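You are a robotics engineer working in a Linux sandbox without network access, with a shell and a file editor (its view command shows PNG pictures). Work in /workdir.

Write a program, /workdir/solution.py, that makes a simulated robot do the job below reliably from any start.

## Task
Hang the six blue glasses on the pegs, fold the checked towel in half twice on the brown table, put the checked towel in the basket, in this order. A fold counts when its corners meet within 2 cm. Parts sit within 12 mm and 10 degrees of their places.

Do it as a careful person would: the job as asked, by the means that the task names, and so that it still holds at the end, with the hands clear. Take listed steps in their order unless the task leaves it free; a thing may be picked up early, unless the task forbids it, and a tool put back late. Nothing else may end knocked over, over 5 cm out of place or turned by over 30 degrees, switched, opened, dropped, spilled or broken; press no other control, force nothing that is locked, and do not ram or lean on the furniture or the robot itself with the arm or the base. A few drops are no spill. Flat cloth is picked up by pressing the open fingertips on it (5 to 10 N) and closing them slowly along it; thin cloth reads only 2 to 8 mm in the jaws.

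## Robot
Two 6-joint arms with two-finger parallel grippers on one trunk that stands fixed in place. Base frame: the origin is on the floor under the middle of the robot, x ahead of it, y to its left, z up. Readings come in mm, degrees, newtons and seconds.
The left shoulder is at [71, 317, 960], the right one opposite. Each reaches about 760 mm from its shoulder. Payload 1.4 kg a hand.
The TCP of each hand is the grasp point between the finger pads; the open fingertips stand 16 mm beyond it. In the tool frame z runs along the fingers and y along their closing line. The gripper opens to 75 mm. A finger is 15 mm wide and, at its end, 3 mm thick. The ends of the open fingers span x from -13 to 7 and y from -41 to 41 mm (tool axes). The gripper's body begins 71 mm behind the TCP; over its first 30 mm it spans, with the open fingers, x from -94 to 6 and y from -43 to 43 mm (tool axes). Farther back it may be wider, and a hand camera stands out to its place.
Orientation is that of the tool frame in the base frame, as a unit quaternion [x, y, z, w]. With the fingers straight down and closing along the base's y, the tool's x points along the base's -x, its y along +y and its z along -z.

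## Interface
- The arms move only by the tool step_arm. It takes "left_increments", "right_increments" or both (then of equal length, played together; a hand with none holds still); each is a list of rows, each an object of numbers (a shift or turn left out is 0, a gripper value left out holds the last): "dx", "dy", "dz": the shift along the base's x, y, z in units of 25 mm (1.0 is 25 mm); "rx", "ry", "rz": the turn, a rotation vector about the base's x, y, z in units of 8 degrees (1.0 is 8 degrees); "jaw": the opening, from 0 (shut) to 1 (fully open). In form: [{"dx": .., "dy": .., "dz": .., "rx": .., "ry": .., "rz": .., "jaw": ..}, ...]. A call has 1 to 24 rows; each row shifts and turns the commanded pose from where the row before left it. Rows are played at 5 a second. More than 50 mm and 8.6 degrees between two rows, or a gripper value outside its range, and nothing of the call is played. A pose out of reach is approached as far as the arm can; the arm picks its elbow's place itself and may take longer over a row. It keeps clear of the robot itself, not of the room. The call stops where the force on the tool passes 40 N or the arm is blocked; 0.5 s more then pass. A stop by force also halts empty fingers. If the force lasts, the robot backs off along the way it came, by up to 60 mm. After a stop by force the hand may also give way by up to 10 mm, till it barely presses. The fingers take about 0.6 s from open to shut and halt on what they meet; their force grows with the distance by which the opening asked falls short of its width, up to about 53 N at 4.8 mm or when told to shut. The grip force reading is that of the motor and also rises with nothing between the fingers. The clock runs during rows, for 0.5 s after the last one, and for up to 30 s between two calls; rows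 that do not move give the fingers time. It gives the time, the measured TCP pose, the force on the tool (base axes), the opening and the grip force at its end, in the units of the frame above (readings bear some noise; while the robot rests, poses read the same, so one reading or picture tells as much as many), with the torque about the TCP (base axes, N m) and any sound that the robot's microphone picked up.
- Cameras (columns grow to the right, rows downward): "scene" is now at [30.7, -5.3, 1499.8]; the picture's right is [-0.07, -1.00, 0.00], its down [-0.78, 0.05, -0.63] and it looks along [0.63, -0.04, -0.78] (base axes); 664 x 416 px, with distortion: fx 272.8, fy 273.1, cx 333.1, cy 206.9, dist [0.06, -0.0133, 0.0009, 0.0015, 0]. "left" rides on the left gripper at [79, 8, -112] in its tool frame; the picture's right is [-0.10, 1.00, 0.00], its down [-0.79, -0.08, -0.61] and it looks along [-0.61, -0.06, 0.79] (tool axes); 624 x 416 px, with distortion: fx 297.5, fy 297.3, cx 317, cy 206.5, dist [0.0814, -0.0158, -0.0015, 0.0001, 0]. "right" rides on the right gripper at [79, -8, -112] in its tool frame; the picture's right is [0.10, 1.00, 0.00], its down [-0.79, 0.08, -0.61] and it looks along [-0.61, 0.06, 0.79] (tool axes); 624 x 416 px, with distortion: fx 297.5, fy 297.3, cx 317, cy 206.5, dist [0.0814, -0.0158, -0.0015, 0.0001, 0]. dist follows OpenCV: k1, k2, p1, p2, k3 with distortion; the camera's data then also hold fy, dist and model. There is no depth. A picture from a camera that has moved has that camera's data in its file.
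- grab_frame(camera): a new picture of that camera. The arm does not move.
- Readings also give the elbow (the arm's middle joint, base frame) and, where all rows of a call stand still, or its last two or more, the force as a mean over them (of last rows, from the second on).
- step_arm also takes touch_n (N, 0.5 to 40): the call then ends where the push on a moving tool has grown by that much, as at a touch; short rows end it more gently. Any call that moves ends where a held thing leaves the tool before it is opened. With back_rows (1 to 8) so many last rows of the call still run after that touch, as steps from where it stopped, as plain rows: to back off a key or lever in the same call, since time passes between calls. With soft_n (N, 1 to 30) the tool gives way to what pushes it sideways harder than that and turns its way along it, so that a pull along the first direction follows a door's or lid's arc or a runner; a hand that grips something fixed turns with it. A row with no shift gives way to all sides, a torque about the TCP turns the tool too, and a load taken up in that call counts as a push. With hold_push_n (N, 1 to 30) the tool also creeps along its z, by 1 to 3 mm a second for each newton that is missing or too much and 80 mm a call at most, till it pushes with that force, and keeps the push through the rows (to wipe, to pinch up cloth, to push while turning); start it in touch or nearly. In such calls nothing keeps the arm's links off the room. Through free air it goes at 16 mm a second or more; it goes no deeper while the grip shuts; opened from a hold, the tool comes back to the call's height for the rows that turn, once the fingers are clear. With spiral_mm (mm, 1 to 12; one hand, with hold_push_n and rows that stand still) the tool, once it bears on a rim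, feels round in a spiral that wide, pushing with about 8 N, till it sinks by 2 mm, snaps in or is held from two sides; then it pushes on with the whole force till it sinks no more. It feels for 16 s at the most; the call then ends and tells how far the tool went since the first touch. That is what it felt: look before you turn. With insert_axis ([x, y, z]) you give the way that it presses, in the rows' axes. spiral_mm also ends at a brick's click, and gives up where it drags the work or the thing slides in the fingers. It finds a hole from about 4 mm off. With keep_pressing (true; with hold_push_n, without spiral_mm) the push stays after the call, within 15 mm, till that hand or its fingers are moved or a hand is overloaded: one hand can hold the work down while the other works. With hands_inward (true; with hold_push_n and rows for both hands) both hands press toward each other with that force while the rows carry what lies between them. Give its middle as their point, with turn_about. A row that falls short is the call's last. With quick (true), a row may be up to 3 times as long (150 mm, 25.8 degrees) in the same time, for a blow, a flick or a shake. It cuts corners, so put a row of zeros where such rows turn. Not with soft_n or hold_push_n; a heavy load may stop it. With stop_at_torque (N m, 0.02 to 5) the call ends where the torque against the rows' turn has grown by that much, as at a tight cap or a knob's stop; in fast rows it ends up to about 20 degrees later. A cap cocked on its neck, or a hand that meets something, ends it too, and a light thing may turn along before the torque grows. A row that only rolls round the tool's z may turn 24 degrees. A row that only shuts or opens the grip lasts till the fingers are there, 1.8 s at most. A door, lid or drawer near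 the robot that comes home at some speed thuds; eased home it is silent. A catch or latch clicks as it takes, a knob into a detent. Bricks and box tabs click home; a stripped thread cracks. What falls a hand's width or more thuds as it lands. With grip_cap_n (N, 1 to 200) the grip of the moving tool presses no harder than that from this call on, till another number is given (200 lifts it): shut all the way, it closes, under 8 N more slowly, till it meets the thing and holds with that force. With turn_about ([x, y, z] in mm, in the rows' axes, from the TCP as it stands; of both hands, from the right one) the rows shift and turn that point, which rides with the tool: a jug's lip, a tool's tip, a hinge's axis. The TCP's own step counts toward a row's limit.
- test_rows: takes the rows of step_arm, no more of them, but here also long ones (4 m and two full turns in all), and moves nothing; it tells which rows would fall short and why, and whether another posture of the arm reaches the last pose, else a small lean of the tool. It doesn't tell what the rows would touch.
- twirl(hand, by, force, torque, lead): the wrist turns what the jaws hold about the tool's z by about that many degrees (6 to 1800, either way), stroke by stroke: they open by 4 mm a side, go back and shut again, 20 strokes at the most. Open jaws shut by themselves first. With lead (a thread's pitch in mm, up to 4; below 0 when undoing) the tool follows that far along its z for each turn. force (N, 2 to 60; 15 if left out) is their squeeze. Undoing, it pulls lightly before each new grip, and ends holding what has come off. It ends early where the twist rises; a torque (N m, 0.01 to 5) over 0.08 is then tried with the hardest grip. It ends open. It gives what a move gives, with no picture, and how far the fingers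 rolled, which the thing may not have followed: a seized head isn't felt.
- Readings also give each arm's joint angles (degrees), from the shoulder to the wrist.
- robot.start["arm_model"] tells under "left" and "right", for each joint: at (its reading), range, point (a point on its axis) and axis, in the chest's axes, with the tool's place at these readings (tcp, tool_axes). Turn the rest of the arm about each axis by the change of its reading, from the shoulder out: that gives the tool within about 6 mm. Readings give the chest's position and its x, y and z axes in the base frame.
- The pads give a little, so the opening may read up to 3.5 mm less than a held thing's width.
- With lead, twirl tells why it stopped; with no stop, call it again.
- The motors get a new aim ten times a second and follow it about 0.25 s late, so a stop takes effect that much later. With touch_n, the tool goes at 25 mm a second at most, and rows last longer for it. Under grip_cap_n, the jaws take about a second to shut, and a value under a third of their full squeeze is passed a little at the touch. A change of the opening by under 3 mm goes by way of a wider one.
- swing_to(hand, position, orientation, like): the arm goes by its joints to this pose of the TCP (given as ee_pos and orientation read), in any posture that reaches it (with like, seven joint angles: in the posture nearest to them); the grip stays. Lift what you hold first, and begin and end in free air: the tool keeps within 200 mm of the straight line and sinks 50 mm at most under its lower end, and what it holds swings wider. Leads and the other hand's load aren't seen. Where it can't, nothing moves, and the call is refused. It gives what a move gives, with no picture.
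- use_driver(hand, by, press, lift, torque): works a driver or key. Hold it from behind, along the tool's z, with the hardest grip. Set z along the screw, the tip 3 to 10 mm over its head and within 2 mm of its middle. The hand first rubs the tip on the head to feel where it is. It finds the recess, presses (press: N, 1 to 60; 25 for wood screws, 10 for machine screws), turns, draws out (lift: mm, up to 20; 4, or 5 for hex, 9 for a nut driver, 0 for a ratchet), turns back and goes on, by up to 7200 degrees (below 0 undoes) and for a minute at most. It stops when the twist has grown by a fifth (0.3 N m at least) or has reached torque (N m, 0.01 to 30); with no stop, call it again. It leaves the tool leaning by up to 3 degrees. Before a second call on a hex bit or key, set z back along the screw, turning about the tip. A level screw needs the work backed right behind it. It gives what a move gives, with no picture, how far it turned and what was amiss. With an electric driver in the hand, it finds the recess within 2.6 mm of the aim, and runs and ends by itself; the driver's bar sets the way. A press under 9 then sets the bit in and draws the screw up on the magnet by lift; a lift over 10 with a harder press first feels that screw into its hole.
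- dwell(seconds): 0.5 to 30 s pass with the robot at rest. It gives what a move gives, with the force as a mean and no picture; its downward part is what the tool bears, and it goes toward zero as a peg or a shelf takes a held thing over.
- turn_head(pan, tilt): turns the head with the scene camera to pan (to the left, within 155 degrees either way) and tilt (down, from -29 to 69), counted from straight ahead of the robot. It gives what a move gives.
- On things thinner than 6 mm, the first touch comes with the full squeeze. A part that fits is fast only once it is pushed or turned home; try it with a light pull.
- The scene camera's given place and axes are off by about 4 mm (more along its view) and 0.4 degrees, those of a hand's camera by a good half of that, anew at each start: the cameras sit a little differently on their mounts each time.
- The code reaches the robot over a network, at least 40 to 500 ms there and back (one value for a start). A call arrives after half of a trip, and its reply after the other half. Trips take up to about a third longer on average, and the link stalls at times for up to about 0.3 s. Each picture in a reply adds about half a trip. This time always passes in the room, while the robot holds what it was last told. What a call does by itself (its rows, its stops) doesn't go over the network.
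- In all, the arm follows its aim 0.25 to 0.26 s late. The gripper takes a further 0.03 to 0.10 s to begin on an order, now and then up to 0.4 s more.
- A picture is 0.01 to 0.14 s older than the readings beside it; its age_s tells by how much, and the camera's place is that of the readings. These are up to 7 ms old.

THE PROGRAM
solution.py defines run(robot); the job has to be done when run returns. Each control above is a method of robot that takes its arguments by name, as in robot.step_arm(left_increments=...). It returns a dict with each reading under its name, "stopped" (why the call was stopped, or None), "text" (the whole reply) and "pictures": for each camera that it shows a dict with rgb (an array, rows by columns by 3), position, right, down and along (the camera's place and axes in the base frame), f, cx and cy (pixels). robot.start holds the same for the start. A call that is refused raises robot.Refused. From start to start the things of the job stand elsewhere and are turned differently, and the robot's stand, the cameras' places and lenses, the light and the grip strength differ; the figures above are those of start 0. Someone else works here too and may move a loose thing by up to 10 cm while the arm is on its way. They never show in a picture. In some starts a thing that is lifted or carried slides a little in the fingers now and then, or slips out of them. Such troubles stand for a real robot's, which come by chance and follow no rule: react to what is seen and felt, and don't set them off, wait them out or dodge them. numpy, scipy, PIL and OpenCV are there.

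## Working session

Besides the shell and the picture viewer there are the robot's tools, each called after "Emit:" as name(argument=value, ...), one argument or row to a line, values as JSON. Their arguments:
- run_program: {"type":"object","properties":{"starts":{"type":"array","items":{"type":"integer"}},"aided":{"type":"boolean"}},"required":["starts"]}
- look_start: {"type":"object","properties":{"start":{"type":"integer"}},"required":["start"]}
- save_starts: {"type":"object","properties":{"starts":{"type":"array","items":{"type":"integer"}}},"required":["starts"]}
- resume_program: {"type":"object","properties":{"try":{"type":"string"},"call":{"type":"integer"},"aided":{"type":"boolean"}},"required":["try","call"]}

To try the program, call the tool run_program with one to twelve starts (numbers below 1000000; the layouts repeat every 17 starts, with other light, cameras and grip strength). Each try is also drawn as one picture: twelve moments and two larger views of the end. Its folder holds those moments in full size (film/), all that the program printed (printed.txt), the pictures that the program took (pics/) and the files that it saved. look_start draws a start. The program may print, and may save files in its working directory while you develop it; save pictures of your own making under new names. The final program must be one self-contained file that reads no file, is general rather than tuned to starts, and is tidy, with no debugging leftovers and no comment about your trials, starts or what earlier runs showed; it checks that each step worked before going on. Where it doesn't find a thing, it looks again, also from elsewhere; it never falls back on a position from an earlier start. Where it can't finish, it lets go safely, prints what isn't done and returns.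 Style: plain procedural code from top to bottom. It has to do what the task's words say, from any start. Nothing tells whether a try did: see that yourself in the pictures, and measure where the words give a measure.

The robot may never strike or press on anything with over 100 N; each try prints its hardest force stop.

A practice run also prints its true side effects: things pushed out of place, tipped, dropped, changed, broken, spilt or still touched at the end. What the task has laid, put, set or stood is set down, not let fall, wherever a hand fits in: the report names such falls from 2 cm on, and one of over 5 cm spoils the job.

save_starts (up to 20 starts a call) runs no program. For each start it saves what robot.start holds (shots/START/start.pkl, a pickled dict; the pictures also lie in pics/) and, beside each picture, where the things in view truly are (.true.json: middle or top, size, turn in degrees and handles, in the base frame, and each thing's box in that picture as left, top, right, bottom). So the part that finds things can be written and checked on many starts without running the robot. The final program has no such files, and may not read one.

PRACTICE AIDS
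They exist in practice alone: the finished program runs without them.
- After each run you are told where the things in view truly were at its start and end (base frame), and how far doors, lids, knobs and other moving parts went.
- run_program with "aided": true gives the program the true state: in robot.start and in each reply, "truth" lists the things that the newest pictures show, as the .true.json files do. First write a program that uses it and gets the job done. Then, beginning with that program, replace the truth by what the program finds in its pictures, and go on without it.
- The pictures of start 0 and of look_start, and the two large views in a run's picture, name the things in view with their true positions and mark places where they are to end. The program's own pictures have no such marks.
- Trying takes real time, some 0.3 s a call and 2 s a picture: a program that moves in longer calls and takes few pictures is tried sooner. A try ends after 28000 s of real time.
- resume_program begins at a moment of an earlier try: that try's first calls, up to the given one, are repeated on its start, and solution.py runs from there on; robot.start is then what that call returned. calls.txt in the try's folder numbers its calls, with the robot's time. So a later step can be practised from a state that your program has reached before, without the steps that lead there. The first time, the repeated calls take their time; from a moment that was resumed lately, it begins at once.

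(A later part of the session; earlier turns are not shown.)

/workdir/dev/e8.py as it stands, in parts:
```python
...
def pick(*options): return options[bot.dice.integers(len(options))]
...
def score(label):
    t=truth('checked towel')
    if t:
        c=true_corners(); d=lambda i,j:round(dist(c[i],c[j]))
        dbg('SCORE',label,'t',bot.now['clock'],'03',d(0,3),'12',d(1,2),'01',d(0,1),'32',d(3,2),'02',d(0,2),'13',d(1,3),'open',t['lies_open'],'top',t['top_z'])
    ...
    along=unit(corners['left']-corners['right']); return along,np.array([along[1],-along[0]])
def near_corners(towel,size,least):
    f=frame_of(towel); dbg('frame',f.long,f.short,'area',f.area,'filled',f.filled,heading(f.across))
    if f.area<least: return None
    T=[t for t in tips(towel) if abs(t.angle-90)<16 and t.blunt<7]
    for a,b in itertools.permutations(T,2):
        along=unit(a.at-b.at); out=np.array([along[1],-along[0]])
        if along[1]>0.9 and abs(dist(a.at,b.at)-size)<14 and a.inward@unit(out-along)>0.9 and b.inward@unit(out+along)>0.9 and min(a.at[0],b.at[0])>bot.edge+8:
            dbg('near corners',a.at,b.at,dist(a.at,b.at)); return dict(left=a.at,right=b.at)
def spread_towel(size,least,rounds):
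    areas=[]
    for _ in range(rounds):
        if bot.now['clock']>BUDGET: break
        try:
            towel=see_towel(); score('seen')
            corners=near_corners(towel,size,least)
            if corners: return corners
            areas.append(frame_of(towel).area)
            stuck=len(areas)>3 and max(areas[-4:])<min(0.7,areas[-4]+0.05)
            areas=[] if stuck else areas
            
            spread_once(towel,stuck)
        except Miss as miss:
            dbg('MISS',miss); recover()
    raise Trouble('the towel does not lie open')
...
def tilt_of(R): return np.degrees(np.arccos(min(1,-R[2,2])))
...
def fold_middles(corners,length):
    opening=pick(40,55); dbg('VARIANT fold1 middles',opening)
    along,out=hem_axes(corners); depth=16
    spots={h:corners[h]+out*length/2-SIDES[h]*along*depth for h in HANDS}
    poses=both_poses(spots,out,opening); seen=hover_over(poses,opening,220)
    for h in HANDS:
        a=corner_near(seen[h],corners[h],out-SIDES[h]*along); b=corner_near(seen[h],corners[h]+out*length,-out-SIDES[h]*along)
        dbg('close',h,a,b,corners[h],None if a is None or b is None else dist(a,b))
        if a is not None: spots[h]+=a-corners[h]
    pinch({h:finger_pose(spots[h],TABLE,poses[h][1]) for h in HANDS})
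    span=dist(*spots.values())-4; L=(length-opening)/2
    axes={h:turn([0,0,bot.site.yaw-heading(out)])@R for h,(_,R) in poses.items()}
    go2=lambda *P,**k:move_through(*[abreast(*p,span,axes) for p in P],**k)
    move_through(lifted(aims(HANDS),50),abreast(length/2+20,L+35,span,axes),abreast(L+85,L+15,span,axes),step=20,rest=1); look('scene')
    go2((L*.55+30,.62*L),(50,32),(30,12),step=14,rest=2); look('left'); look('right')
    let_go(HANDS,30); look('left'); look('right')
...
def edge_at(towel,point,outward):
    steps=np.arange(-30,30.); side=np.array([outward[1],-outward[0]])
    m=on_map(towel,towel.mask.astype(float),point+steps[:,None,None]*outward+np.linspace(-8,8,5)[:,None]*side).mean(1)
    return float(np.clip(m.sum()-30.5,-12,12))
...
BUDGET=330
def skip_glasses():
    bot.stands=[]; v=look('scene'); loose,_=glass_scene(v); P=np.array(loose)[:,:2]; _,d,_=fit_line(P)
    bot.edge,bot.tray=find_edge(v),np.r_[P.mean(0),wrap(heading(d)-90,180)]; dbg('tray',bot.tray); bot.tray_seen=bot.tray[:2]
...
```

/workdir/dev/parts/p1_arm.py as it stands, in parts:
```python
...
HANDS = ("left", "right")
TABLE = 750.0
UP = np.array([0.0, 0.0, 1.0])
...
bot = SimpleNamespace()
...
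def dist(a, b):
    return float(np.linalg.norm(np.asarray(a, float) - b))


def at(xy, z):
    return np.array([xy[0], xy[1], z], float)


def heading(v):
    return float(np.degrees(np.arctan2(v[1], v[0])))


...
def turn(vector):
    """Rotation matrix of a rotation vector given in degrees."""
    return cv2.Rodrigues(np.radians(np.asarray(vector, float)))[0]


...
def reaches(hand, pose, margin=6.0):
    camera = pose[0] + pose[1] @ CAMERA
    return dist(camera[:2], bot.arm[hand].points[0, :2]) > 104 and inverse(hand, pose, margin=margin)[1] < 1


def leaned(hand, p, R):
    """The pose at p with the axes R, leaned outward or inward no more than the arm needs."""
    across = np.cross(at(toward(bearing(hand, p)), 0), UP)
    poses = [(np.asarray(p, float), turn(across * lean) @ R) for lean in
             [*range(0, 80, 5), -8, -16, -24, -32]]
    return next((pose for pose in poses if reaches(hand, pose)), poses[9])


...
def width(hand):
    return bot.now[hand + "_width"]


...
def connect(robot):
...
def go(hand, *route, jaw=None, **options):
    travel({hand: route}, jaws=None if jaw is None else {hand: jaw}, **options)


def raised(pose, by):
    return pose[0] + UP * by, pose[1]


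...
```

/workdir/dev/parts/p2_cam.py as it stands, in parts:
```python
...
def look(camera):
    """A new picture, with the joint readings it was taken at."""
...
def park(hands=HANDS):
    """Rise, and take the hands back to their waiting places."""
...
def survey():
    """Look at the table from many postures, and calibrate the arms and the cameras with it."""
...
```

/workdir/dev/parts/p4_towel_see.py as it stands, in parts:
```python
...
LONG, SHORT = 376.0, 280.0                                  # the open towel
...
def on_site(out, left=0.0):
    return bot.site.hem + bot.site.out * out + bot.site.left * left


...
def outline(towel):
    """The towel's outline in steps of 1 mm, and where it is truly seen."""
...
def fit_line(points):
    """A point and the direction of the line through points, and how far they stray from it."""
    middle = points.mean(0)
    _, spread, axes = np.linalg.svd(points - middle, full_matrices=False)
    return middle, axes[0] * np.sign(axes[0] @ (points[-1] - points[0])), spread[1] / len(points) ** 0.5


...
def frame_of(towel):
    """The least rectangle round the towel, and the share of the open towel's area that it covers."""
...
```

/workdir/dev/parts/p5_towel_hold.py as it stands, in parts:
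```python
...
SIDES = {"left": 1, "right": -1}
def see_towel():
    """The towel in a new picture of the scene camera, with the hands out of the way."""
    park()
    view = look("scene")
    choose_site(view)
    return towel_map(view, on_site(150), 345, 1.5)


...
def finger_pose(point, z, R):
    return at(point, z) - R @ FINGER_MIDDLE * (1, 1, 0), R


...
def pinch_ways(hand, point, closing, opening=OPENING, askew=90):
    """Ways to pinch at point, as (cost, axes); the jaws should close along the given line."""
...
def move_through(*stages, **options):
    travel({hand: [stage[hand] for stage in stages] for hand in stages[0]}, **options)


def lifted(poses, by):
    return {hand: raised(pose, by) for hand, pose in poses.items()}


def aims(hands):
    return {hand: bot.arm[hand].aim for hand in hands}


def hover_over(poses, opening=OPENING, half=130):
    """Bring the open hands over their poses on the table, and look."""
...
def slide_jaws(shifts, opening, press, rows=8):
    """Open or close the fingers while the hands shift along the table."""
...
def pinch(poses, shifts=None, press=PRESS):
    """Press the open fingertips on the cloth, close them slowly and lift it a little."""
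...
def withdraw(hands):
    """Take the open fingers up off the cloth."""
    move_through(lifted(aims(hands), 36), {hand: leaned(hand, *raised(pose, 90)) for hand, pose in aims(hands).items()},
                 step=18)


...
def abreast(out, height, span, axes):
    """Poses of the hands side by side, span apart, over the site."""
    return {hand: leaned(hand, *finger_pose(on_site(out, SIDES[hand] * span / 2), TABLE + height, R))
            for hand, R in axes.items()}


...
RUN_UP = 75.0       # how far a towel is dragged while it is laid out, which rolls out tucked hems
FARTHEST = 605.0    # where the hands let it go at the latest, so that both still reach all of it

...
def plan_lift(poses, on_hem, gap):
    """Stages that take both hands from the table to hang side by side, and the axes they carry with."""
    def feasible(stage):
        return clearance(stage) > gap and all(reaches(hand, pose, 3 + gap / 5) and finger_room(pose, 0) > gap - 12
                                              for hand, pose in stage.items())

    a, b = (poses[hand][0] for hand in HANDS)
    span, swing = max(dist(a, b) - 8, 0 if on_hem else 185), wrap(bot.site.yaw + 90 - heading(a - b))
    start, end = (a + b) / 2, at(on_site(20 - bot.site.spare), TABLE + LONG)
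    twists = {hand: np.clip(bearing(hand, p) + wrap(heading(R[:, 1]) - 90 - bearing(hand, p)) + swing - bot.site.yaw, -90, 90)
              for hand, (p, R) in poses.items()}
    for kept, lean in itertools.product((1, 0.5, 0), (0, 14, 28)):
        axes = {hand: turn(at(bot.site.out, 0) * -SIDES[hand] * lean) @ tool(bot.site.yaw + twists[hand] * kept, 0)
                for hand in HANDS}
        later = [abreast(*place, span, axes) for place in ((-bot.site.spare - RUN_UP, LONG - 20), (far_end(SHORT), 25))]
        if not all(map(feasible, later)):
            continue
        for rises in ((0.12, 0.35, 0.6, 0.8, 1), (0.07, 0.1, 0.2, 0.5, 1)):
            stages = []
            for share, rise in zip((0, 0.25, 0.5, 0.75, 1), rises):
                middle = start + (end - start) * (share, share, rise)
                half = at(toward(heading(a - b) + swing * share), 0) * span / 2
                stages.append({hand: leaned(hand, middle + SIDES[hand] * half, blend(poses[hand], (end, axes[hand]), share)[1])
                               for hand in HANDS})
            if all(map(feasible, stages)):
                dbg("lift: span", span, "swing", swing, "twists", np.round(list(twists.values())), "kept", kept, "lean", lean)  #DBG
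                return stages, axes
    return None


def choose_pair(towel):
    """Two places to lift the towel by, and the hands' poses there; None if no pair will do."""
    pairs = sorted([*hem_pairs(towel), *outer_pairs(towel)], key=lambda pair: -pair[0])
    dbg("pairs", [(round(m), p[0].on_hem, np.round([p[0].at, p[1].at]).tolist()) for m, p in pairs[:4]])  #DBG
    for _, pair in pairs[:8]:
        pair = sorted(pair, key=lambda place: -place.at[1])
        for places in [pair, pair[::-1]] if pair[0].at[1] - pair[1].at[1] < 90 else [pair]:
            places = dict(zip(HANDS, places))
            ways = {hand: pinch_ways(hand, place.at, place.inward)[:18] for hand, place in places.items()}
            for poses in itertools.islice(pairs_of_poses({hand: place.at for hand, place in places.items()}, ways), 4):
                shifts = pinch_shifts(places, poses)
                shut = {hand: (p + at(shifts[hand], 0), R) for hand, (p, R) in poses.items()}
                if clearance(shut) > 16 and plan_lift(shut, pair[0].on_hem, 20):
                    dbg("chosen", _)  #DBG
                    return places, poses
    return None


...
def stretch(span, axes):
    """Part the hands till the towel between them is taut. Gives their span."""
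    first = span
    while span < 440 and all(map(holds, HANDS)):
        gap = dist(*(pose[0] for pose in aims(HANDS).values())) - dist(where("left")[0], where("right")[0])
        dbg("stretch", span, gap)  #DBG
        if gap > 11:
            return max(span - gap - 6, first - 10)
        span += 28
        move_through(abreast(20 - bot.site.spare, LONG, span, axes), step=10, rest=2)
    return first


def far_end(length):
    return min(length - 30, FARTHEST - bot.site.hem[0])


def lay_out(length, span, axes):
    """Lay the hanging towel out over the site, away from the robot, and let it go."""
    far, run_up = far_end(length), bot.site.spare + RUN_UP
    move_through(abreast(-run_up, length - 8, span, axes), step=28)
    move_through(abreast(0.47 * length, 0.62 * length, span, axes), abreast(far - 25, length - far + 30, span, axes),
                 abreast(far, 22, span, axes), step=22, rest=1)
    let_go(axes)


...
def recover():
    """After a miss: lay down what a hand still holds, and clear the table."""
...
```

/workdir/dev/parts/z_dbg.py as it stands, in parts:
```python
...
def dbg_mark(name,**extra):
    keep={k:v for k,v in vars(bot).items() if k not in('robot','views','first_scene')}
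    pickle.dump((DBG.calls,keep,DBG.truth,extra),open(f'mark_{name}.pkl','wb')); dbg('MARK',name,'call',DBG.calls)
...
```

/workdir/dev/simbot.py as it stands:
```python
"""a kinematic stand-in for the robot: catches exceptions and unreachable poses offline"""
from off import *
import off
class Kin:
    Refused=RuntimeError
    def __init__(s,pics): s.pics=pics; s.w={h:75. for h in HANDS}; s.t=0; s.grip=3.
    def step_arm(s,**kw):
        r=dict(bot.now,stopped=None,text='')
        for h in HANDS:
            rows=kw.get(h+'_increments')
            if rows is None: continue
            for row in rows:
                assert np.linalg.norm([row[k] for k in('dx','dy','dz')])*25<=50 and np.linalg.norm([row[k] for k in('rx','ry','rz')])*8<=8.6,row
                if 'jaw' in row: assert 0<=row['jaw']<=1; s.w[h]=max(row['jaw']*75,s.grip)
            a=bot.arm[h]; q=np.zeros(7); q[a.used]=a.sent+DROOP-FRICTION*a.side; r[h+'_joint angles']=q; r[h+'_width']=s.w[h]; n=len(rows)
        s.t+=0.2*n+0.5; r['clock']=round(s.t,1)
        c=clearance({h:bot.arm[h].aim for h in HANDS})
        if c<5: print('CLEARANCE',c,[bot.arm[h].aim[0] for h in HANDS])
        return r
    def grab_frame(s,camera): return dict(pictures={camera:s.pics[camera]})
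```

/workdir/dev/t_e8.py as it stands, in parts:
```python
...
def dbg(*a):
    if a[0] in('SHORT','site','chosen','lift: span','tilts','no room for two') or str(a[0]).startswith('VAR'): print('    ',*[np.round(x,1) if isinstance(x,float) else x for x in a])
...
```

```bash
cd /workdir/dev; cat parts/p2_cam.py
```

```text
# ---------------------------------------------------------------- cameras

TABLE_HUE = np.array([0.41, -0.43])     # log(red / green), log(blue / green) of the lit table


def look(camera):
    """A new picture, with the joint readings it was taken at."""
    view = dict(bot.robot.grab_frame(camera=camera)["pictures"][camera], name=camera)
    view["read"] = (np.array(view["position"], float),
                    Rotation.from_matrix([view["right"], view["down"], view["along"]]).as_matrix())
    view["joints"] = {hand: joints(hand) for hand in HANDS}
    view["sides"] = {hand: bot.arm[hand].side for hand in HANDS}
    view["widths"] = {hand: width(hand) for hand in HANDS}
    add_colours(view)
    return correct(view)


def add_colours(view):
    """Log colour ratios u and v, balanced so that the table has its known hue."""
    rgb = cv2.GaussianBlur(view["rgb"].astype(np.float32), (0, 0), 0.8)
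    log = np.log(rgb + 8)
    hue = np.dstack([log[..., 0] - log[..., 1], log[..., 2] - log[..., 1]])
    bright = rgb[::3, ::3, 0] > 60
    samples, mode = hue[::3, ::3][bright], TABLE_HUE
    for radius in (0.25, 0.15, 0.08, 0.06):
        near = np.linalg.norm(samples - mode, axis=1) < radius
        if near.sum() > 100:
            mode = np.median(samples[near], axis=0)
    level = np.median(rgb[::3, ::3, 0][bright][near]) if near.sum() > 100 else 140.0
    if near.sum() > 2500 or view["name"] not in bot.balance:
        bot.balance[view["name"]] = mode, level
    mode, level = bot.balance[view["name"]]
    hue += (TABLE_HUE - mode).astype(np.float32)
    view.update(u=hue[..., 0], v=hue[..., 1], light=rgb / level)


def corrected(view, errors):
    """Place and axes of a camera, given the errors of its arm and of its mount."""
    place, axes = view["read"]
    place, axes = place + errors[-6:-3] @ axes, turn(errors[-3:]) @ axes
    if view["name"] in HANDS:
        hand = view["name"]
        q, side = view["joints"][hand], view["sides"][hand]
        (p0, R0, _), (p1, R1, _) = forward(hand, q), forward(hand, true_joints(q, side, errors))
        place, axes = p1 + R1 @ R0.T @ (place - p0), axes @ R0 @ R1.T
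    return place, axes


def correct(view):
    arm = bot.arm.get(view["name"])
    view["place"], view["axes"] = corrected(view, arm.errors if arm else bot.head_error)
    return view


def project(view, points):
    """Pixels of points; those far outside the view get a pixel outside the picture."""
    X = (np.asarray(points, float) - view["place"]) @ view["axes"].T
    depth = np.maximum(X[..., 2], 1e-6)
    x, y = X[..., 0] / depth, X[..., 1] / depth
    outside = np.hypot(x, y) > 1.8
    x, y = np.where(outside, -1.8, x), np.where(outside, -1.8, y)
    k1, k2, p1, p2, k3 = view["dist"]
    r2 = np.minimum(x * x + y * y, 3.3)
    gain = 1 + r2 * (k1 + r2 * (k2 + r2 * k3))
    return np.stack([view["f"] * (x * gain + 2 * p1 * x * y + p2 * (r2 + 2 * x * x)) + view["cx"],
                     view["fy"] * (y * gain + 2 * p2 * x * y + p1 * (r2 + 2 * y * y)) + view["cy"]], -1)


def sight_lines(view, pixels):
    """Directions of pixels in the camera's own axes, scaled to a depth of 1."""
    if not len(pixels):
        return np.zeros((0, 3))
    K = np.array([[view["f"], 0, view["cx"]], [0, view["fy"], view["cy"]], [0, 0, 1.0]])
    flat = cv2.undistortPoints(np.asarray(pixels, float).reshape(-1, 1, 2), K,
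                               np.array(view["dist"], float))[:, 0]
    return np.c_[flat, np.ones(len(flat))]


def on_level(place, axes, lines, z):
    rays = lines @ axes
    return place + rays * ((z - place[2]) / np.minimum(rays[:, 2], -1e-3))[:, None]


def robot_mask(view):
    """The pixels that the robot itself may cover."""
    mask = np.zeros(view["u"].shape, np.uint8)
    for hand in HANDS:
        q = true_joints(view["joints"][hand], view["sides"][hand], bot.arm[hand].errors)
        tip, R, _ = forward(hand, q)
        half = view["widths"][hand] / 2
        parts = [[(x, side * (half + y), z) for xs, ys, z in (((-14, 4), (-2, 5), 2), ((-30, 8), (-2, 36), -78))
                  for x in xs for y in ys] for side in (-1, 1)]
        parts.append(list(itertools.product((-60, 8), (-62, 62), (-95, -72))))
        for part in parts:
            pixels = project(view, tip + np.array(part) @ R.T)
            if pixels.min() > -150:
                cv2.fillConvexPoly(mask, cv2.convexHull(pixels.astype(np.int32)), 1)
        for ball in arm_balls(hand, q) if hand != view["name"] else []:
            reach, pixel = dist(ball[:3], view["place"]), project(view, ball[:3])
            depth = (ball[:3] - view["place"]) @ view["axes"][2]
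            if depth > 0.5 * reach:
                cv2.circle(mask, pixel.astype(int).tolist(), int(view["f"] * ball[3] * reach / depth ** 2), 1, -1)
    return mask > 0


def plan_grid(centre, half, cell):
    """Points of a square map seen from above; its rows run along x and its columns along y."""
    steps = np.arange(-half, half + cell / 2, cell)
    return np.dstack(np.meshgrid(centre[0] + steps, centre[1] + steps, indexing="ij"))


def from_above(view, layer, grid, z=TABLE, outside=0.0):
    """A layer of a picture, resampled on a map at the height z."""
    pixels = project(view, np.dstack([grid, np.full(grid.shape[:2], z)])).astype(np.float32)
    return cv2.remap(layer.astype(np.float32), pixels[..., 0], pixels[..., 1], cv2.INTER_LINEAR,
                     borderValue=outside)


def disc(radius):
    return cv2.getStructuringElement(cv2.MORPH_ELLIPSE, (2 * int(radius) + 1,) * 2)


def grown(mask, cells):
    return cv2.dilate(mask.astype(np.uint8), disc(cells)) > 0


def shrunk(mask, cells):
    return cv2.erode(mask.astype(np.uint8), disc(cells)) > 0


def biggest(mask, weight=None):
    labels, count = ndi.label(mask)
    sizes = ndi.sum(mask if weight is None else weight, labels, np.arange(1, count + 1))
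    return labels == 1 + np.argmax(sizes) if count else mask


def map_point(grid, cell_index):
    return grid[0, 0] + np.asarray(cell_index, float) * (grid[1, 1] - grid[0, 0])


# ---------------------------------------------------------------- calibration

def table_spots(view):
    """Sight lines to the light spots of the table cloth."""
    grid = plan_grid((600, 50), 640, 2.0)
    plain = np.hypot(view["u"] - 0.39, 0.7 * (view["v"] + 0.44)) < 0.11
    plain = ndi.binary_erosion(ndi.binary_closing(plain, iterations=2), iterations=3)
    known = (from_above(view, plain, grid) > 0.99).astype(np.float32)
    shade = from_above(view, np.log(view["light"][..., :2].sum(2) + 0.05), grid) * known
    fine, coarse = (cv2.GaussianBlur(shade, (0, 0), s) / (cv2.GaussianBlur(known, (0, 0), s) + 1e-3)
                    for s in (2.2, 8))
    spots = (fine - coarse) * known
    peaks = (spots == ndi.maximum_filter(spots, 13)) & (spots > 0.035)
    peaks &= ndi.distance_transform_edt(known) > 5
    found = []
    for i, j in np.argwhere(peaks[6:-6, 6:-6]):
        patch = np.maximum(spots[i:i + 13, j:j + 13] - 0.5 * spots[i + 6, j + 6], 0)
        point = at(map_point(grid, np.array(ndi.center_of_mass(patch)) + (i, j)), TABLE)
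        if unit(view["place"] - point)[2] > 0.3:
            found.append(point)
    return sight_lines(view, project(view, found) if found else [])


def pair_spots(place, axes, lines, marks, within):
    """Pairs (spot of a hand's picture, spot of the scene picture) that lie in the same direction."""
    rays, wanted = lines @ axes, marks - place
    cosine = (rays / np.linalg.norm(rays, axis=1)[:, None]) @ (
        wanted / np.linalg.norm(wanted, axis=1)[:, None]).T
    angle = np.degrees(np.arccos(np.minimum(cosine.max(1), 1)))
    return np.flatnonzero(angle < within), cosine.argmax(1)[angle < within], angle


def first_offsets(hand, views, marks):
    """Joint offsets that give the twist of the tool at which most spots agree."""
    frames = [forward(hand, view["joints"][hand]) for view in views]

    def agreement(twist):
        total = 0.0
        for view, (tip, R, _) in zip(views, frames):
            spin = turn(R @ twist)
            angle = pair_spots(tip + spin @ (view["read"][0] - tip), view["read"][1] @ spin.T,
                               view["spots"], marks, 0)[2]
            total += np.exp(-(angle / 1.8) ** 2).sum()
        return total - 0.01 * np.dot(twist, twist)

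    twist = max(itertools.product(np.arange(-7.5, 8, 1.5), repeat=3), key=agreement)
    J = np.vstack([J / [[8], [8], [8], [0.02], [0.02], [0.02]] for _, _, J in frames])
    wanted = np.concatenate([np.r_[0, 0, 0, R @ twist / 0.02] for _, R, _ in frames])
    return np.linalg.lstsq(J, wanted, rcond=None)[0]


def slopes(function, x, step=0.02):
    """Value of a function and its Jacobian."""
    value = function(x)
    return value, np.array([(function(x + dx) - value) / step for dx in step * np.eye(len(x))]).T


def calibrate(scene, views):
    """Find the errors of both arms and of the cameras from spots that two cameras both see."""
    for view in [scene] + views:
        if "spots" not in view:
            view["spots"] = table_spots(view)
    views = [view for view in views if len(view["spots"]) > 1]
    marks = on_level(*scene["read"], scene["spots"], TABLE)
    spread = np.r_[1, 3, 3, 3, 2, 2, [0.8] * 6, 0.15, 0.1, 0.1, 0.3, 0.3, 0.3, [1.5] * 3, [0.2] * 3]
    usual = np.r_[np.zeros(12), 0.1, 0, 0, 0.2, 0.3, 0.1, np.zeros(6)]
    spread, usual = np.r_[spread, spread, 3, 3, 5, [0.35] * 3], np.r_[usual, usual, np.zeros(6)]
    x = usual.copy()
    for k, hand in enumerate(HANDS):
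        own = [view for view in views if view["name"] == hand]
        if len(own) < 3 or len(marks) < 6:
            return False
        x[24 * k:24 * k + 6] = first_offsets(hand, own, marks)

    for within in (3.5, 3.0, 2.5, 2.0, 2.0, 1.6, 1.6):
        normal, pull = np.diag(spread ** -2.0), (usual - x) / spread ** 2
        left_over = {hand: [] for hand in HANDS}
        marks = on_level(*corrected(scene, x[48:]), scene["spots"], TABLE)
        for view in views:
            hand = view["name"]
            used = np.r_[24 * HANDS.index(hand) + np.arange(24), 48:54]
            own, other, _ = pair_spots(*corrected(view, x[used[:24]]), view["spots"], marks, within)

            def misses(errors):
                place, axes = corrected(view, errors[:24])
                X = (on_level(*corrected(scene, errors[24:]), scene["spots"][other], TABLE) - place) @ axes.T
                q = view["joints"][hand]
                tip = forward(hand, true_joints(q, 0, errors))[0] - forward(hand, q)[0]
                return np.r_[(X - view["spots"][own] * X[:, 2:])[:, :2].ravel(), tip / 10]

            miss, J = slopes(misses, x[used])
            slack = J[:, :6] * 0.15
            weight = np.linalg.inv(np.diag(4 + miss ** 2) + slack @ slack.T)
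            normal[np.ix_(used, used)] += J.T @ weight @ J
            pull[used] -= J.T @ weight @ miss
            left_over[hand] += list(np.abs(miss[:-3]))
        x += np.linalg.solve(normal, pull)
    dbg("calib", [(len(m) // 2, round(float(np.median(m)), 2)) for m in left_over.values()], sum(len(v["spots"]) for v in views), len(marks), "\n", x[:24], "\n", x[24:48], x[48:])  #DBG
    for k, hand in enumerate(HANDS):
        bot.arm[hand].errors = x[24 * k:24 * k + 24]
        bot.arm[hand].goal, bot.arm[hand].aim = angles(hand), where(hand)
    bot.head_error = x[48:]
    return all(len(miss) >= 36 and np.median(miss) < 2.0 for miss in left_over.values())


def ready_pose(hand):
    """Where a hand waits, clear of the table and of the scene camera's view."""
    side = 1 if hand == "left" else -1
    return np.array([250.0, 430.0 * side, 1000.0]), tool(30 * side, 25)


def swing_home(hand):
    """Go to the waiting place by the joints, which also makes the motors' aim known again."""
    arm = bot.arm[hand]
    q = read_joints(inverse(hand, ready_pose(hand))[0], 0, arm.errors)
    tip, R, _ = forward(hand, q)
    like = np.zeros(7)
    like[arm.used] = q
    try:
        bot.now = bot.robot.swing_to(hand=hand, position=(tip - R @ TIP).tolist(), like=like.tolist(),
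                                     orientation=Rotation.from_matrix(R).as_quat().tolist())
    except bot.robot.Refused:
        dbg("swing refused")  #DBG
        return
    restart_aim(hand, q, bool(bot.now["stopped"]))
    dbg("swing"); dbg_call([hand])  #DBG


def park(hands=HANDS):
    """Rise, and take the hands back to their waiting places."""
    routes = {}
    for hand in hands:
        p, R = bot.arm[hand].aim
        if dist(p, ready_pose(hand)[0]) > 8 or bot.arm[hand].unsure:
            routes[hand] = [leaned(hand, at(p, max(p[2], 890)), R), ready_pose(hand)]
    try:
        if routes:
            travel(routes, step=44, rest=1)
    except Miss:
        pass
    for hand in 2 * list(hands):
        if bot.arm[hand].unsure:
            swing_home(hand)


def survey():
    """Look at the table from many postures, and calibrate the arms and the cameras with it."""
    travel({hand: [ready_pose(hand)] for hand in HANDS}, step=44)
    bot.now = bot.robot.turn_head(pan=6, tilt=52)
    bot.first_scene, bot.views = look("scene"), []
    stops = [(400, 430, 950, 12, 0, 0), (450, 330, 910, 22, 12, 15), (390, 200, 950, 14, -12, -18),
             (470, 60, 920, 30, 10, 20), (380, -20, 905, 16, 25, -5), (420, 120, 905, 24, -10, 0),
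             (500, 400, 930, 40, 0, -15), (400, 300, 905, 6, 14, 12)]
    for again in (0, 1):
        for x, y, z, tilt, yaw, roll in stops:
            places = {"left": np.array([x + 30 * again, y, z]),
                      "right": np.array([x + 30 * again, y - 370, z])}
            travel({hand: [(p, tool(bearing(hand, p) + yaw, tilt + 6 * again + 10 * (p[1] > 0 and hand == "right"), roll))]
                    for hand, p in places.items()}, step=44, rest=2)
            bot.views += [look(hand) for hand in HANDS]
        if calibrate(bot.first_scene, bot.views):
            return
    raise Trouble("the cameras do not agree on where the table is")
```

```bash
cd /workdir/dev; cat sum.sh; cat show5.py; cat t_inf.py; cat t_v.py; cat off.py; cat build.py; ls ../runs | tail -15; grep -v '^   \[' ../runs/012_start89/log.txt | cut -c1-200 | tail -70
```

```text
for d in /workdir/runs/$1_start*; do echo -n "${d##*start}: "; sed -n '/MARK glasses/,$p' $d/log.txt | grep -E 'VARIANT|PINCH|MISS|SCORE|chosen|CRASH|Error' | sed -E "s/SCORE (seen|last).*open ([0-9.]*).*/[\2]/; s/VARIANT //; s/PINCH //; s/'left': /L/; s/'right': /R/; s/chosen ([0-9]*).*/m\1/; s/; the commanded.*//; s/stopped in row//; s/SCORE //; s/ t [0-9.]*//" | cut -c1-110 | tr '\n' ' '; echo; done
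import sys
from off import *
# show5.py cols run ... : the scene pictures from which the towel was judged, seen from above
ims=[];labs=[]
cols=int(sys.argv[1])
for run in sys.argv[2:]:
    lo,hi=0,9999
    if ':' in run: run,c=run.split(':'); lo,hi=map(int,c.split('-'))
    import re
    txt=open(f'/workdir/runs/{run}/log.txt').read()
    m=re.search(r'MARK glasses call (\d+)',txt); first=int(m.group(1)) if m else 0
    site=re.search(r'site \S+ \[\s*(\S+)\s+(\S+?)\s*\]',txt); cx,cy=float(site.group(1))+170,float(site.group(2))
    for v in load(run):
        if v['name']=='scene' and v['call']>first and lo<=v['call']<=hi:
            g=plan_grid((cx,cy),240,1.25); im=from_above(v,bgr(v),g,752).astype(np.uint8)[::-1,::-1].copy()
            t=v['truth'].get('checked towel')
            if t:
                for i,c in enumerate(t['own_corners']):
                    p=project(v,np.array(c)); q=on_level(v['place'],v['axes'],sight_lines(v,[p]),752)[0]
                    p=(len(g)-1-(q[:2]-g[0,0])/1.25)[::-1].astype(int); cv2.circle(im,tuple(p.tolist()),3,(255,255,0)); cv2.putText(im,str(i),tuple((p+4).tolist()),0,.45,(255,255,0))
            ims.append(im); labs.append(f"{run[9:]} {v['call']} {t['lies_open'] if t else ''} z{t['top_z'] if t else ''}")
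mont(ims,'m1.png',cols,min(1,1560/385/cols),labs)
from off import *
run,call=sys.argv[1],int(sys.argv[2])
keep=pickle.load(open(f'/workdir/runs/{run}/mark_glasses.pkl','rb'))[1]
v=[v for v in load(run) if v['call']==call][0]
for k in ('stands','tray','edge'): setattr(bot,k,keep[k])
bot.diagonal,bot.over,bot.tip_in,bot.lobe_in=0,30,42,2
choose_site(v); t=towel_map(v,on_site(150),345,1.5)
m,pair=max(hem_pairs(t),key=lambda p:p[0]); places=dict(zip(HANDS,sorted(pair,key=lambda p:-p.at[1])))
ways={h:pinch_ways(h,p.at,p.inward)[:18] for h,p in places.items()}; print({h:len(w) for h,w in ways.items()})
for poses in itertools.islice(pairs_of_poses({h:p.at for h,p in places.items()},ways),2):
    print(poses); span=dist(*[p for p,_ in poses.values()])-8
    for az in (90,45,0):
      ax={h:tool(-SIDES[h]*az,0) for h in HANDS}
      for pl in ((-bot.site.spare - RUN_UP, LONG - 20), (far_end(SHORT), 25),(20-bot.site.spare,LONG)):
        st=abreast(*pl,span,ax); print(az,pl,round(clearance(st)),[(reaches(h,p,7),reaches(h,p,6),round(finger_room(p,0))) for h,p in st.items()])
import sys
from off import *
ims=[];labs=[]
cols=int(sys.argv[1])
for a in sys.argv[2:]:
    run,c=a.split(':'); want=set()
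    for x in c.split(','):
        lo,hi=(x.split('-')*2)[:2] if '-' in x else (x,x); want|=set(range(int(lo),int(hi)+1))
    for v in load(run):
        if v['call'] in want:
            im=bgr(v)[:,:624].copy(); t=v['truth'].get('checked towel')
            for i,c in enumerate(t['own_corners'] if t else []):
                p=project(v,np.array(c)).astype(int); cv2.circle(im,tuple(p.tolist()),4,(255,255,0)); cv2.putText(im,str(i),tuple((p+4).tolist()),0,.6,(255,255,0))
            ims.append(im); labs.append(f"{run[9:]} {v['call']} {v['name']}")
mont(ims,'m1.png',cols,min(1,1560/624/cols),labs)
"""offline: load the current code and the logs"""
import build,sys,pickle,glob,os
from mont import mont
exec(compile(build.source(),'sol','exec'))
DBG.echo=True
class Fake:
    def __init__(s,start): s.start=start
    def grab_frame(s,camera): return dict(pictures={camera:s.pic})
def fake_look(now,cam,pic):
    bot.now=now; bot.robot.pic=pic; return look(cam)
def load(run,cal=True):
    """list of (call, view, truth)"""
    L=pickle.load(open(f'/workdir/runs/{run}/log.pkl','rb'))
    st=L[0]['r']
    if 'arm_model' not in st: st=pickle.load(open('/workdir/shots/3/start.pkl','rb'))
    connect(Fake(st)); now=st; out=[]
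    for e in L:
        if 'clock' in e['r']: now=e['r']
        if e['name']=='grab_frame':
            if e['cal']:
                for h in HANDS: bot.arm[h].errors,bot.arm[h].side=e['cal'][h][:2]
                bot.head_error=e['head']
            for cam,p in e['r']['pictures'].items():
                v=fake_look(now,cam,dict(p,rgb=cv2.imdecode(p['rgb'],1))); v['call']=e['call']; v['truth']={t['name']:t for t in e['r'].get('truth') or []}; v['all']=e['r'].get('truth') or []; v['now']=now
                out.append(v)
    return out
def bgr(v): return cv2.cvtColor(v['rgb'],cv2.COLOR_RGB2BGR).copy()
import sys,glob,re
def source(extra=None,final=False):
    files=sorted(glob.glob('/workdir/dev/parts/p*.py'))
    if extra: files=[f for f in files if 'p9' not in f]+[extra]
    s=''.join(open(f).read() for f in files)
    if final: return ''.join(l for l in s.splitlines(True) if '#DBG' not in l)
    if not re.search(r'^def run\(',s,re.M): s+='\ndef run(robot): pass\n'
    return s+open('/workdir/dev/parts/z_dbg.py').read()
if __name__=='__main__':
    a=sys.argv[1:] 
    s=source(final=True) if a==['final'] else source(a[0] if a else None)
    compile(s,'solution.py','exec'); open('/workdir/solution.py','w').write(s)
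011_start81
011_start82
011_start84
012_start101
012_start85
012_start86
012_start87
012_start89
012_start91
012_start92
012_start93
012_start94
012_start96
012_start98
012_start99
TRY right askew 0.0 tilt 30.0
PINCH {'left': 2.0, 'right': 2.4}
lift: span 240.47 swing -8.18 twists [-39.  60.] kept 1 lean 14
stretch 240.47 -0.69
stretch 268.47 9.03
stretch 296.47 26.58
basket [ 427.1 -401.5   -1.3] 0.71
site 257.0 [326.6 -45. ] -2 11.11
SCORE seen t 125.1 03 178 12 163 01 331 32 279 02 371 13 324 open 0.59 top 790.0
frame 351.18 225.63 area 0.59 filled 0.79 9.67
pairs [(334, True, [[434.0, 61.0], [488.0, -138.0]]), (223, True, [[579.0, 92.0], [448.0, 75.0]]), (113, False, [[509.0, -210.0], [599.0, 100.0]]), (111, False, [[606.0, -184.0], [448.0, 64.0]])]
lift: span 193.58 swing -17.92 twists [-90. -61.] kept 1 lean 0
chosen 334.05
middle [434.2  61.2] [8. 4.] cost 14.1
TRY left askew 0.0 tilt 22.0
middle [ 487.6 -138.2] [0. 0.] cost 0.0
TRY right askew 15.0 tilt 0.0
PINCH {'left': 0.0, 'right': 3.1}
MISS the fingers did not catch the towel
basket [ 427.1 -400.    -1.5] 0.71
site 257.0 [326.6 -45. ] -2 9.93
SCORE seen t 152.2 03 177 12 168 01 320 32 278 02 370 13 318 open 0.58 top 788.0
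frame 349.77 226.26 area 0.58 filled 0.77 8.75
pairs [(383, True, [[431.0, 58.0], [497.0, -185.0]]), (213, True, [[579.0, 86.0], [446.0, 71.0]]), (110, False, [[604.0, -182.0], [446.0, 61.0]]), (110, False, [[596.0, -214.0], [446.0, 61.0]])]
lift: span 253.82 swing -14.92 twists [-90.  75.] kept 0 lean 0
chosen 382.99
middle [431.2  58.2] [10.  0.] cost 16.06
TRY left askew 0.0 tilt 0.0
middle [ 496.9 -184.9] [ 8. -2.] cost 13.07
TRY right askew -15.0 tilt 0.0
PINCH {'left': 2.0, 'right': 2.0}
lift: span 255.34 swing -14.4 twists [-90.  76.] kept 1 lean 0
stretch 255.34 -0.71
stretch 283.34 0.02
stretch 311.34 7.54
stretch 339.34 31.3
basket [ 428.  -401.    -1.8] 0.71
site 257.0 [326.6 -45. ] -2 11.81
SCORE seen t 196.3 03 177 12 168 01 320 32 278 02 370 13 318 open 0.58 top 788.0
frame 377.44 257.57 area 0.87 filled 0.94 -2.05
pairs [(441, True, [[399.0, 100.0], [371.0, -209.0]]), (406, True, [[565.0, -216.0], [598.0, 98.0]]), (249, True, [[385.0, -224.0], [540.0, -230.0]]), (232, True, [[578.0, 106.0], [436.0, 109.0]])]
lift: span 121.47 swing -91.07 twists [-90. -33.] kept 0 lean 14
chosen 231.56
middle [435.9 108.8] [ -2. -14.] cost 22.49
TRY left askew -15.0 tilt 38.0
middle [578.  105.8] [12. -6.] cost 51.28
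TRY right askew 60.0 tilt 45.0
PINCH {'left': 2.0, 'right': 2.0}
lift: span 135.58 swing -94.35 twists [-90. -36.] kept 1 lean 0
stretch 135.58 2.01
stretch 163.58 21.41
basket [ 427.7 -400.9   -1.9] 0.71
site 257.0 [326.6 -45. ] -2 11.88
SCORE seen t 244.3 03 177 12 168 01 320 32 278 02 370 13 318 open 0.58 top 788.0
frame 369.51 237.38 area 0.76 filled 0.91 86.63
pairs [(362, True, [[612.0, 37.0], [323.0, 80.0]]), (342, True, [[307.0, 69.0], [296.0, -86.0]]), (226, True, [[313.0, -106.0], [468.0, -122.0]]), (130, False, [[607.0, -126.0], [320.0, 71.0]])]
lift: span 285.67 swing -83.2 twists [-90. -84.] kept 1 lean 0
chosen 362.19
middle [322.6  80.3] [ -4. -10.] cost 18.74
TRY left askew -15.0 tilt 22.0
middle [612.4  37.4] [-10.  -4.] cost 18.4
TRY right askew 45.0 tilt 45.0
PINCH {'left': 2.0, 'right': 3.4}
lift: span 278.87 swing -84.2 twists [-90. -85.] kept 1 lean 0
stretch 278.87 2.84
stretch 306.87 16.37
basket [ 427.9 -400.3   -1.8] 0.71
site 257.0 [326.6 -45. ] -2 10.97
SCORE last t 285.7 03 177 12 168 01 320 32 278 02 370 13 318 open 0.58 top 788.0
END real 617.65
```

```bash
cd /workdir/dev; python3 - <<'EOF'
p='parts/p5_towel_hold.py'; s=open(p).read()
s=s.replace('''    """Poses of the hands side by side, span apart, over the site."""
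    return {hand: leaned(hand, *finger_pose(on_site(out, SIDES[hand] * span / 2), TABLE + height, R))
            for hand, R in axes.items()}
''','''    """Poses of the hands side by side, span apart, over the site; no nearer than the arms can fold."""
    for more in (0, 20, 40, 60, 80):
        poses = {hand: leaned(hand, *finger_pose(on_site(out + more, SIDES[hand] * span / 2), TABLE + height, R))
                 for hand, R in axes.items()}
        if out + more > 40 or all(reaches(hand, pose) for hand, pose in poses.items()):
            break
    return poses
''')
s=s.replace('''all(reaches(hand, pose, 3 + gap / 5) and finger_room''','''all(reaches(hand, pose, 2 + gap / 5) and finger_room''')
s=s.replace('''    start, end = (a + b) / 2, at(on_site(20 - bot.site.spare), TABLE + LONG)
''','''    start, end = (a + b) / 2, at(on_site(HANG_OUT - bot.site.spare), TABLE + HANG)
''')
s=s.replace('''((-bot.site.spare - RUN_UP, LONG - 20), (far_end(SHORT), 25))''','''((-bot.site.spare - RUN_UP, SHORT), (far_end(SHORT), 25))''')
s=s.replace('''abreast(20 - bot.site.spare, LONG, span, axes)''','''abreast(HANG_OUT - bot.site.spare, HANG, span, axes)''')
s=s.replace('''FARTHEST = 605.0 ''','''HANG, HANG_OUT = 360.0, 50.0    # how high and how far out on the site the towel hangs freely
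FARTHEST = 605.0 ''')
s=s.replace('''    move_through(abreast(-run_up, length - 8, span, axes), step=28)
''','''    if bot.brush:
        move_through(*[abreast(out, height, span, axes) for out, height in (
            (150, length), (130, 0.7 * length), (40, 0.55 * length), (-45, 0.55 * length), (-45, length + 15))], step=28, rest=2)
    move_through(abreast(-run_up, length - 8, span, axes), step=28)
''')
s=s.replace('''    for _, pair in pairs[:8]:''','''    for _, pair in pairs[:8]:''')
open(p,'w').write(s)
e=open('e8.py').read()
i=e.index('def near_corners'); j=e.index('def spread_towel')
e=e[:i]+'''def hem_line(line,seen,middle,outward,half):
    """The straight piece of outline that faces outward."""
    side=np.array([outward[1],-outward[0]]); loc=(line-middle)@np.c_[side,outward]
    pts=line[(np.abs(loc[:,0])<half)&(loc[:,1]>0)]
    pts=pts[np.argsort(pts@side)]
    return fit_line(pts) if len(pts)>30 else None
def near_corners(towel,size,least):
    f=frame_of(towel); dbg('frame',f.long,f.short,'area',f.area,'filled',f.filled,heading(f.across))
    if f.area<least or abs(f.long-LONG)>22 or f.across[0]<0.9: return None
    line,seen=outline(towel)
    near=hem_line(line,seen,f.middle,-f.across,140); out={}
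    for h in HANDS:
        side=hem_line(line,seen,f.middle-f.across*(f.short/2-110),f.along*SIDES[h],70)
        c=near[0]+near[1]*np.linalg.solve(np.c_[near[1],-side[1]],side[0]-near[0])[0]
        ear=np.linalg.norm(line-c,axis=1).min(); skew=np.degrees(np.arcsin(near[1]@side[1]))
        dbg('corner',h,c,'ear',ear,'skew',skew,'stray',near[2],side[2])
        if ear<bot.ear and abs(skew)<9 and max(near[2],side[2])<3: out[h]=c
    if len(out)==2 and abs(dist(*out.values())-size)<16: return out
'''+e[j:]
e=e.replace('''    for _ in range(rounds):
        if bot.now['clock']>BUDGET: break''','''    for k in range(rounds):
        bot.ear=12 if k<4 else 30; bot.brush=bot.brushing and k>0
        if bot.now['clock']>BUDGET: break''')
e=e.replace('''    opening=pick(40,55); dbg('VARIANT fold1 middles',opening)''','''    opening=pick(30,40); away=pick(0,1); dbg('VARIANT fold1 middles',opening,'away',away)''')
e=e.replace('''    move_through(lifted(aims(HANDS),50),abreast(length/2+20,L+35,span,axes),abreast(L+85,L+15,span,axes),step=20,rest=1); look('scene')
    go2((L*.55+30,.62*L),(50,32),(30,12),step=14,rest=2); look('left'); look('right')''','''    move_through(lifted(aims(HANDS),50),abreast(length/2,L+45,span,axes),step=20,rest=1); look('scene')
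    if away:
        go2((190,L+15),(150,.55*L),(10,.55*L),(-10,L+30),(-30,L+15),step=20,rest=2)
        go2((80,.62*L),(165,32),(185,12),step=14,rest=2)
    else:
        go2((10,L+15),(50,.55*L),(190,.55*L),(210,L+30),(220,L+15),step=20,rest=2)
        go2((L*.55+35,.62*L),(50,32),(30,12),step=14,rest=2)
    bot.spine=1 if away else -1
    look('left'); look('right')''')
i=e.index('def run(robot)')
e=e[:i]+'''def try_pinch(h,edge,outward,inset,opening,press,roll,slide,along=False):
    closing=np.array([outward[1],-outward[0]]) if along else outward
    spot=edge-outward*(inset+(0 if along else opening/2))
    ways=pinch_ways(h,spot,closing,opening,0)
    if not ways: return dbg('no way')
    R=turn(np.cross(UP,at(outward,0))*roll)@ways[0][1]
    seen=hover_over({h:finger_pose(spot,TABLE,R)},opening)[h]; e=edge_at(seen,edge,outward)
    bot.spy=False
    try: pinch({h:finger_pose(spot+outward*e,TABLE,R)},{h:-outward*opening/2*slide},press)
    except Miss as m: dbg('miss',m)
    dbg('TEST inset',inset,'open',opening,'press',press,'roll',roll,'slide',slide,'along',along,'tilt',round(tilt_of(ways[0][1])),'e',e,'-> w',width(h)); look(h)
    go(h,raised(bot.arm[h].aim,-20),step=8); slide_jaws({h:outward*opening/2*slide},opening,3); withdraw([h])
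def pinch_tests(f):
    o=-f.across*bot.spine
    for h in HANDS:
        s=SIDES[h]
        for edge,outward in ((f.middle+s*f.along*f.long/2,s*f.along),(f.middle+o*f.short/2+s*f.along*60,o)):
            kind=pick(0,1,1,1)
            if kind==0: try_pinch(h,edge,outward,6,pick(40,65),pick(7,15),pick(0,5),pick(0,1))
            else: try_pinch(h,edge,outward,-8,pick(44,60),pick(7,12),pick(0,5,10),pick(0,1))
        park([h])
def run(robot):
    connect(robot); bot.spy=False; bot.dice=np.random.default_rng(int(robot.start['pictures']['scene']['f']*10))
    survey(); park(); skip_glasses(); dbg_mark('glasses')
    bot.diagonal,bot.over=pick((1,28),(0,30),(0,30)); bot.tip_in=pick(36,42); bot.lobe_in=pick(-6,2); bot.brushing=pick(0,1,1); dbg('VARIANT',bot.diagonal,bot.over,bot.tip_in,bot.lobe_in,'brush',bot.brushing)
    try:
        bot.spy=False; corners=spread_towel(LONG,0.74,7); dbg_mark('open',corners=corners); bot.spy=True
        fold_middles(corners,SHORT)
        towel=see_towel(); score('fold1'); dbg_mark('folded'); f=frame_of(towel); dbg('strip',f.long,f.short,f.filled)
        if f.short<175: pinch_tests(f); see_towel()
    except Miss as m: dbg('MISS',m); recover()
    except Trouble as t: print(t); see_towel(); score('last')
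'''
open('e9.py','w').write(e)
EOF
cat t_e8.py
```

```text
import build,sys
_src=build.source; build.source=lambda *a,**k:_src('e8.py')
exec(open('simbot.py').read().replace('from off import *','exec(open("off.py").read())'))
dbg_call=lambda t:None
real_map=towel_map
def poly_map(poly,centre,half,cell):
    g=plan_grid(centre,half,cell); m=np.zeros(g.shape[:2],np.uint8); cv2.fillPoly(m,[(((np.array(poly)-g[0,0])/cell)[:,::-1]).round().astype(np.int32)],1)
    d=ndi.distance_transform_edt(m)*cell
    return SimpleNamespace(grid=g,cell=cell,mask=m>0,unknown=np.zeros(m.shape,bool),dye=0.4*np.cos(2*np.pi*(d-18)/36))
def rect(a0,a1,b0,b1): return [on_site(a0,b0),on_site(a1,b0),on_site(a1,b1),on_site(a0,b1)]
def dbg(*a):
    if a[0] in('SHORT','site','chosen','lift: span','tilts','no room for two') or str(a[0]).startswith('VAR'): print('    ',*[np.round(x,1) if isinstance(x,float) else x for x in a])
for s in map(int,sys.argv[1:]):
    V=load(f'010_start{s}'); c=pickle.load(open(f'/workdir/runs/010_start{s}/mark_glasses.pkl','rb'))
    sc=[v for v in V if v['name']=='scene' and v['call']>c[0]]; v=sc[0]
    bot.tray_seen=c[1]['tray_seen']; bot.stands=c[1]['stands']; bot.tray=None; print('==',s); choose_site(v)
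    bot.dice=np.random.default_rng(s); bot.spy=False; bot.robot=Kin({}); _look=look; look=lambda c:v
    bot.diagonal,bot.over,bot.tip_in,bot.lobe_in=s%2,28,32,-6
    def home():
        for h in HANDS:
            a=bot.arm[h]; a.goal=inverse(h,ready_pose(h))[0]; a.sent=read_joints(a.goal,0,a.errors); a.aim=ready_pose(h); a.unsure=False
    def attempt(name,poly,f):
        global towel_map
        towel_map=real_map if poly is None else (lambda view,c,h,cell,z=0:poly_map(poly,c,h,cell))
        if poly is not None: DBG.truth['checked towel']=dict(own_corners=[[*p,751+i] for i,p in zip((0,2,3,1),poly)],centre=np.mean(poly,0),lies_open=1,top_z=0)
        home(); t=time.time(); t1=bot.robot.t
        try: f(towel_map(v,on_site(150),345,1.5)); park(); print(' ',name,'cpu %.1f robot %.0f'%(time.time()-t,bot.robot.t-t1))
        except Miss as m: print(' ',name,'MISS',m)
    attempt('crumple',None,lambda t:spread_once(t,False))
    v=sc[1]; attempt('second',None,lambda t:spread_once(t,False))
    X=rect(0,LONG,-140,140); Y=rect(0,SHORT,-188,188)
    attempt('X->Y',X,lambda t:spread_once(t,False))
    attempt('one',None,lambda t:spread_once(t,True))
    attempt('Y->Y',Y,lambda t:spread_once(t,False))
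    P=rect(20,160,-188,188)
    attempt('end',P,lambda t:fold_end(frame_of(t)))
    attempt('two',P,lambda t:fold_two(frame_of(t)))
    look=_look; towel_map=real_map
```

```bash
cd /workdir/dev; sed -e "s/e8.py/e9.py/" -e "s/bot.diagonal,bot.over,bot.tip_in,bot.lobe_in=s%2,28,32,-6/bot.diagonal,bot.over,bot.tip_in,bot.lobe_in=s%2,28,32,-6; bot.brush=1; bot.ear=12/" -e "/attempt('end'/d" -e "s/attempt('two',P.*/attempt('fold',Y,lambda t:fold_middles(near_corners(t,LONG,.7),SHORT)); attempt('tests',P,lambda t:pinch_tests(frame_of(t)))/" t_e8.py > t_e9.py; timeout 550 python3 t_e9.py 55 60 2>&1 | cut -c1-150 | tail -60
```

```text
== 55
     site 260.0 [320. -50.] 0 14.4
     lift: span 191.3 swing -7.1 twists [20. 20.] kept 1 lean 0
     chosen 73.5
     lift: span 187.3 swing -7.2 twists [19. 19.] kept 1 lean 0
  crumple cpu 1.4 robot 49
     lift: span 259.3 swing -2.3 twists [-36.  19.] kept 1 lean 0
     chosen 349.1
     lift: span 257.3 swing -2.3 twists [-36.  19.] kept 1 lean 0
  second cpu 1.5 robot 45
     lift: span 292.0 swing 88.7 twists [44. 90.] kept 1 lean 0
     chosen 404.9
     lift: span 292.0 swing 88.7 twists [44. 90.] kept 1 lean 0
  X->Y cpu 1.9 robot 46
  one cpu 0.5 robot 30
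     lift: span 274.0 swing -0.0 twists [ 30. -30.] kept 1 lean 0
     chosen 502.1
     lift: span 274.0 swing -0.0 twists [ 30. -30.] kept 1 lean 0
  Y->Y cpu 1.0 robot 43
     VARIANT fold1 middles 30 away 1
     tilts [0, 0] [-90, 90]
  fold cpu 0.4 robot 35
  tests cpu 0.4 robot 63
== 60
     site 188.0 [410.6  90. ] -2 18.3
     lift: span 185.5 swing -3.5 twists [ 22. -10.] kept 1 lean 0
     chosen 72.7
     lift: span 185 swing -3.6 twists [ 22. -10.] kept 1 lean 0
  crumple cpu 1.5 robot 51
     lift: span 146.1 swing -34.3 twists [-85.  55.] kept 1 lean 14
     chosen 270.0
     lift: span 156.7 swing -33.6 twists [-84.  55.] kept 1 lean 14
  second cpu 1.7 robot 56
     lift: span 225.2 swing -2.2 twists [-76.  89.] kept 1 lean 0
     chosen 201.8
     lift: span 225.2 swing -2.2 twists [-76.  89.] kept 1 lean 0
  X->Y cpu 5.2 robot 50
  one cpu 0.6 robot 28
     lift: span 321.2 swing -1.6 twists [-76.  90.] kept 1 lean 0
     chosen 496.0
     lift: span 321.2 swing -1.3 twists [-75.  90.] kept 1 lean 0
  Y->Y cpu 1.2 robot 46
     VARIANT fold1 middles 40 away 1
     tilts [0, 22] [-92, 88]
  fold cpu 0.4 robot 34
  tests cpu 0.4 robot 64
```

```bash
cd /workdir/dev; python3 build.py e9.py
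```

```text
(no output)
```

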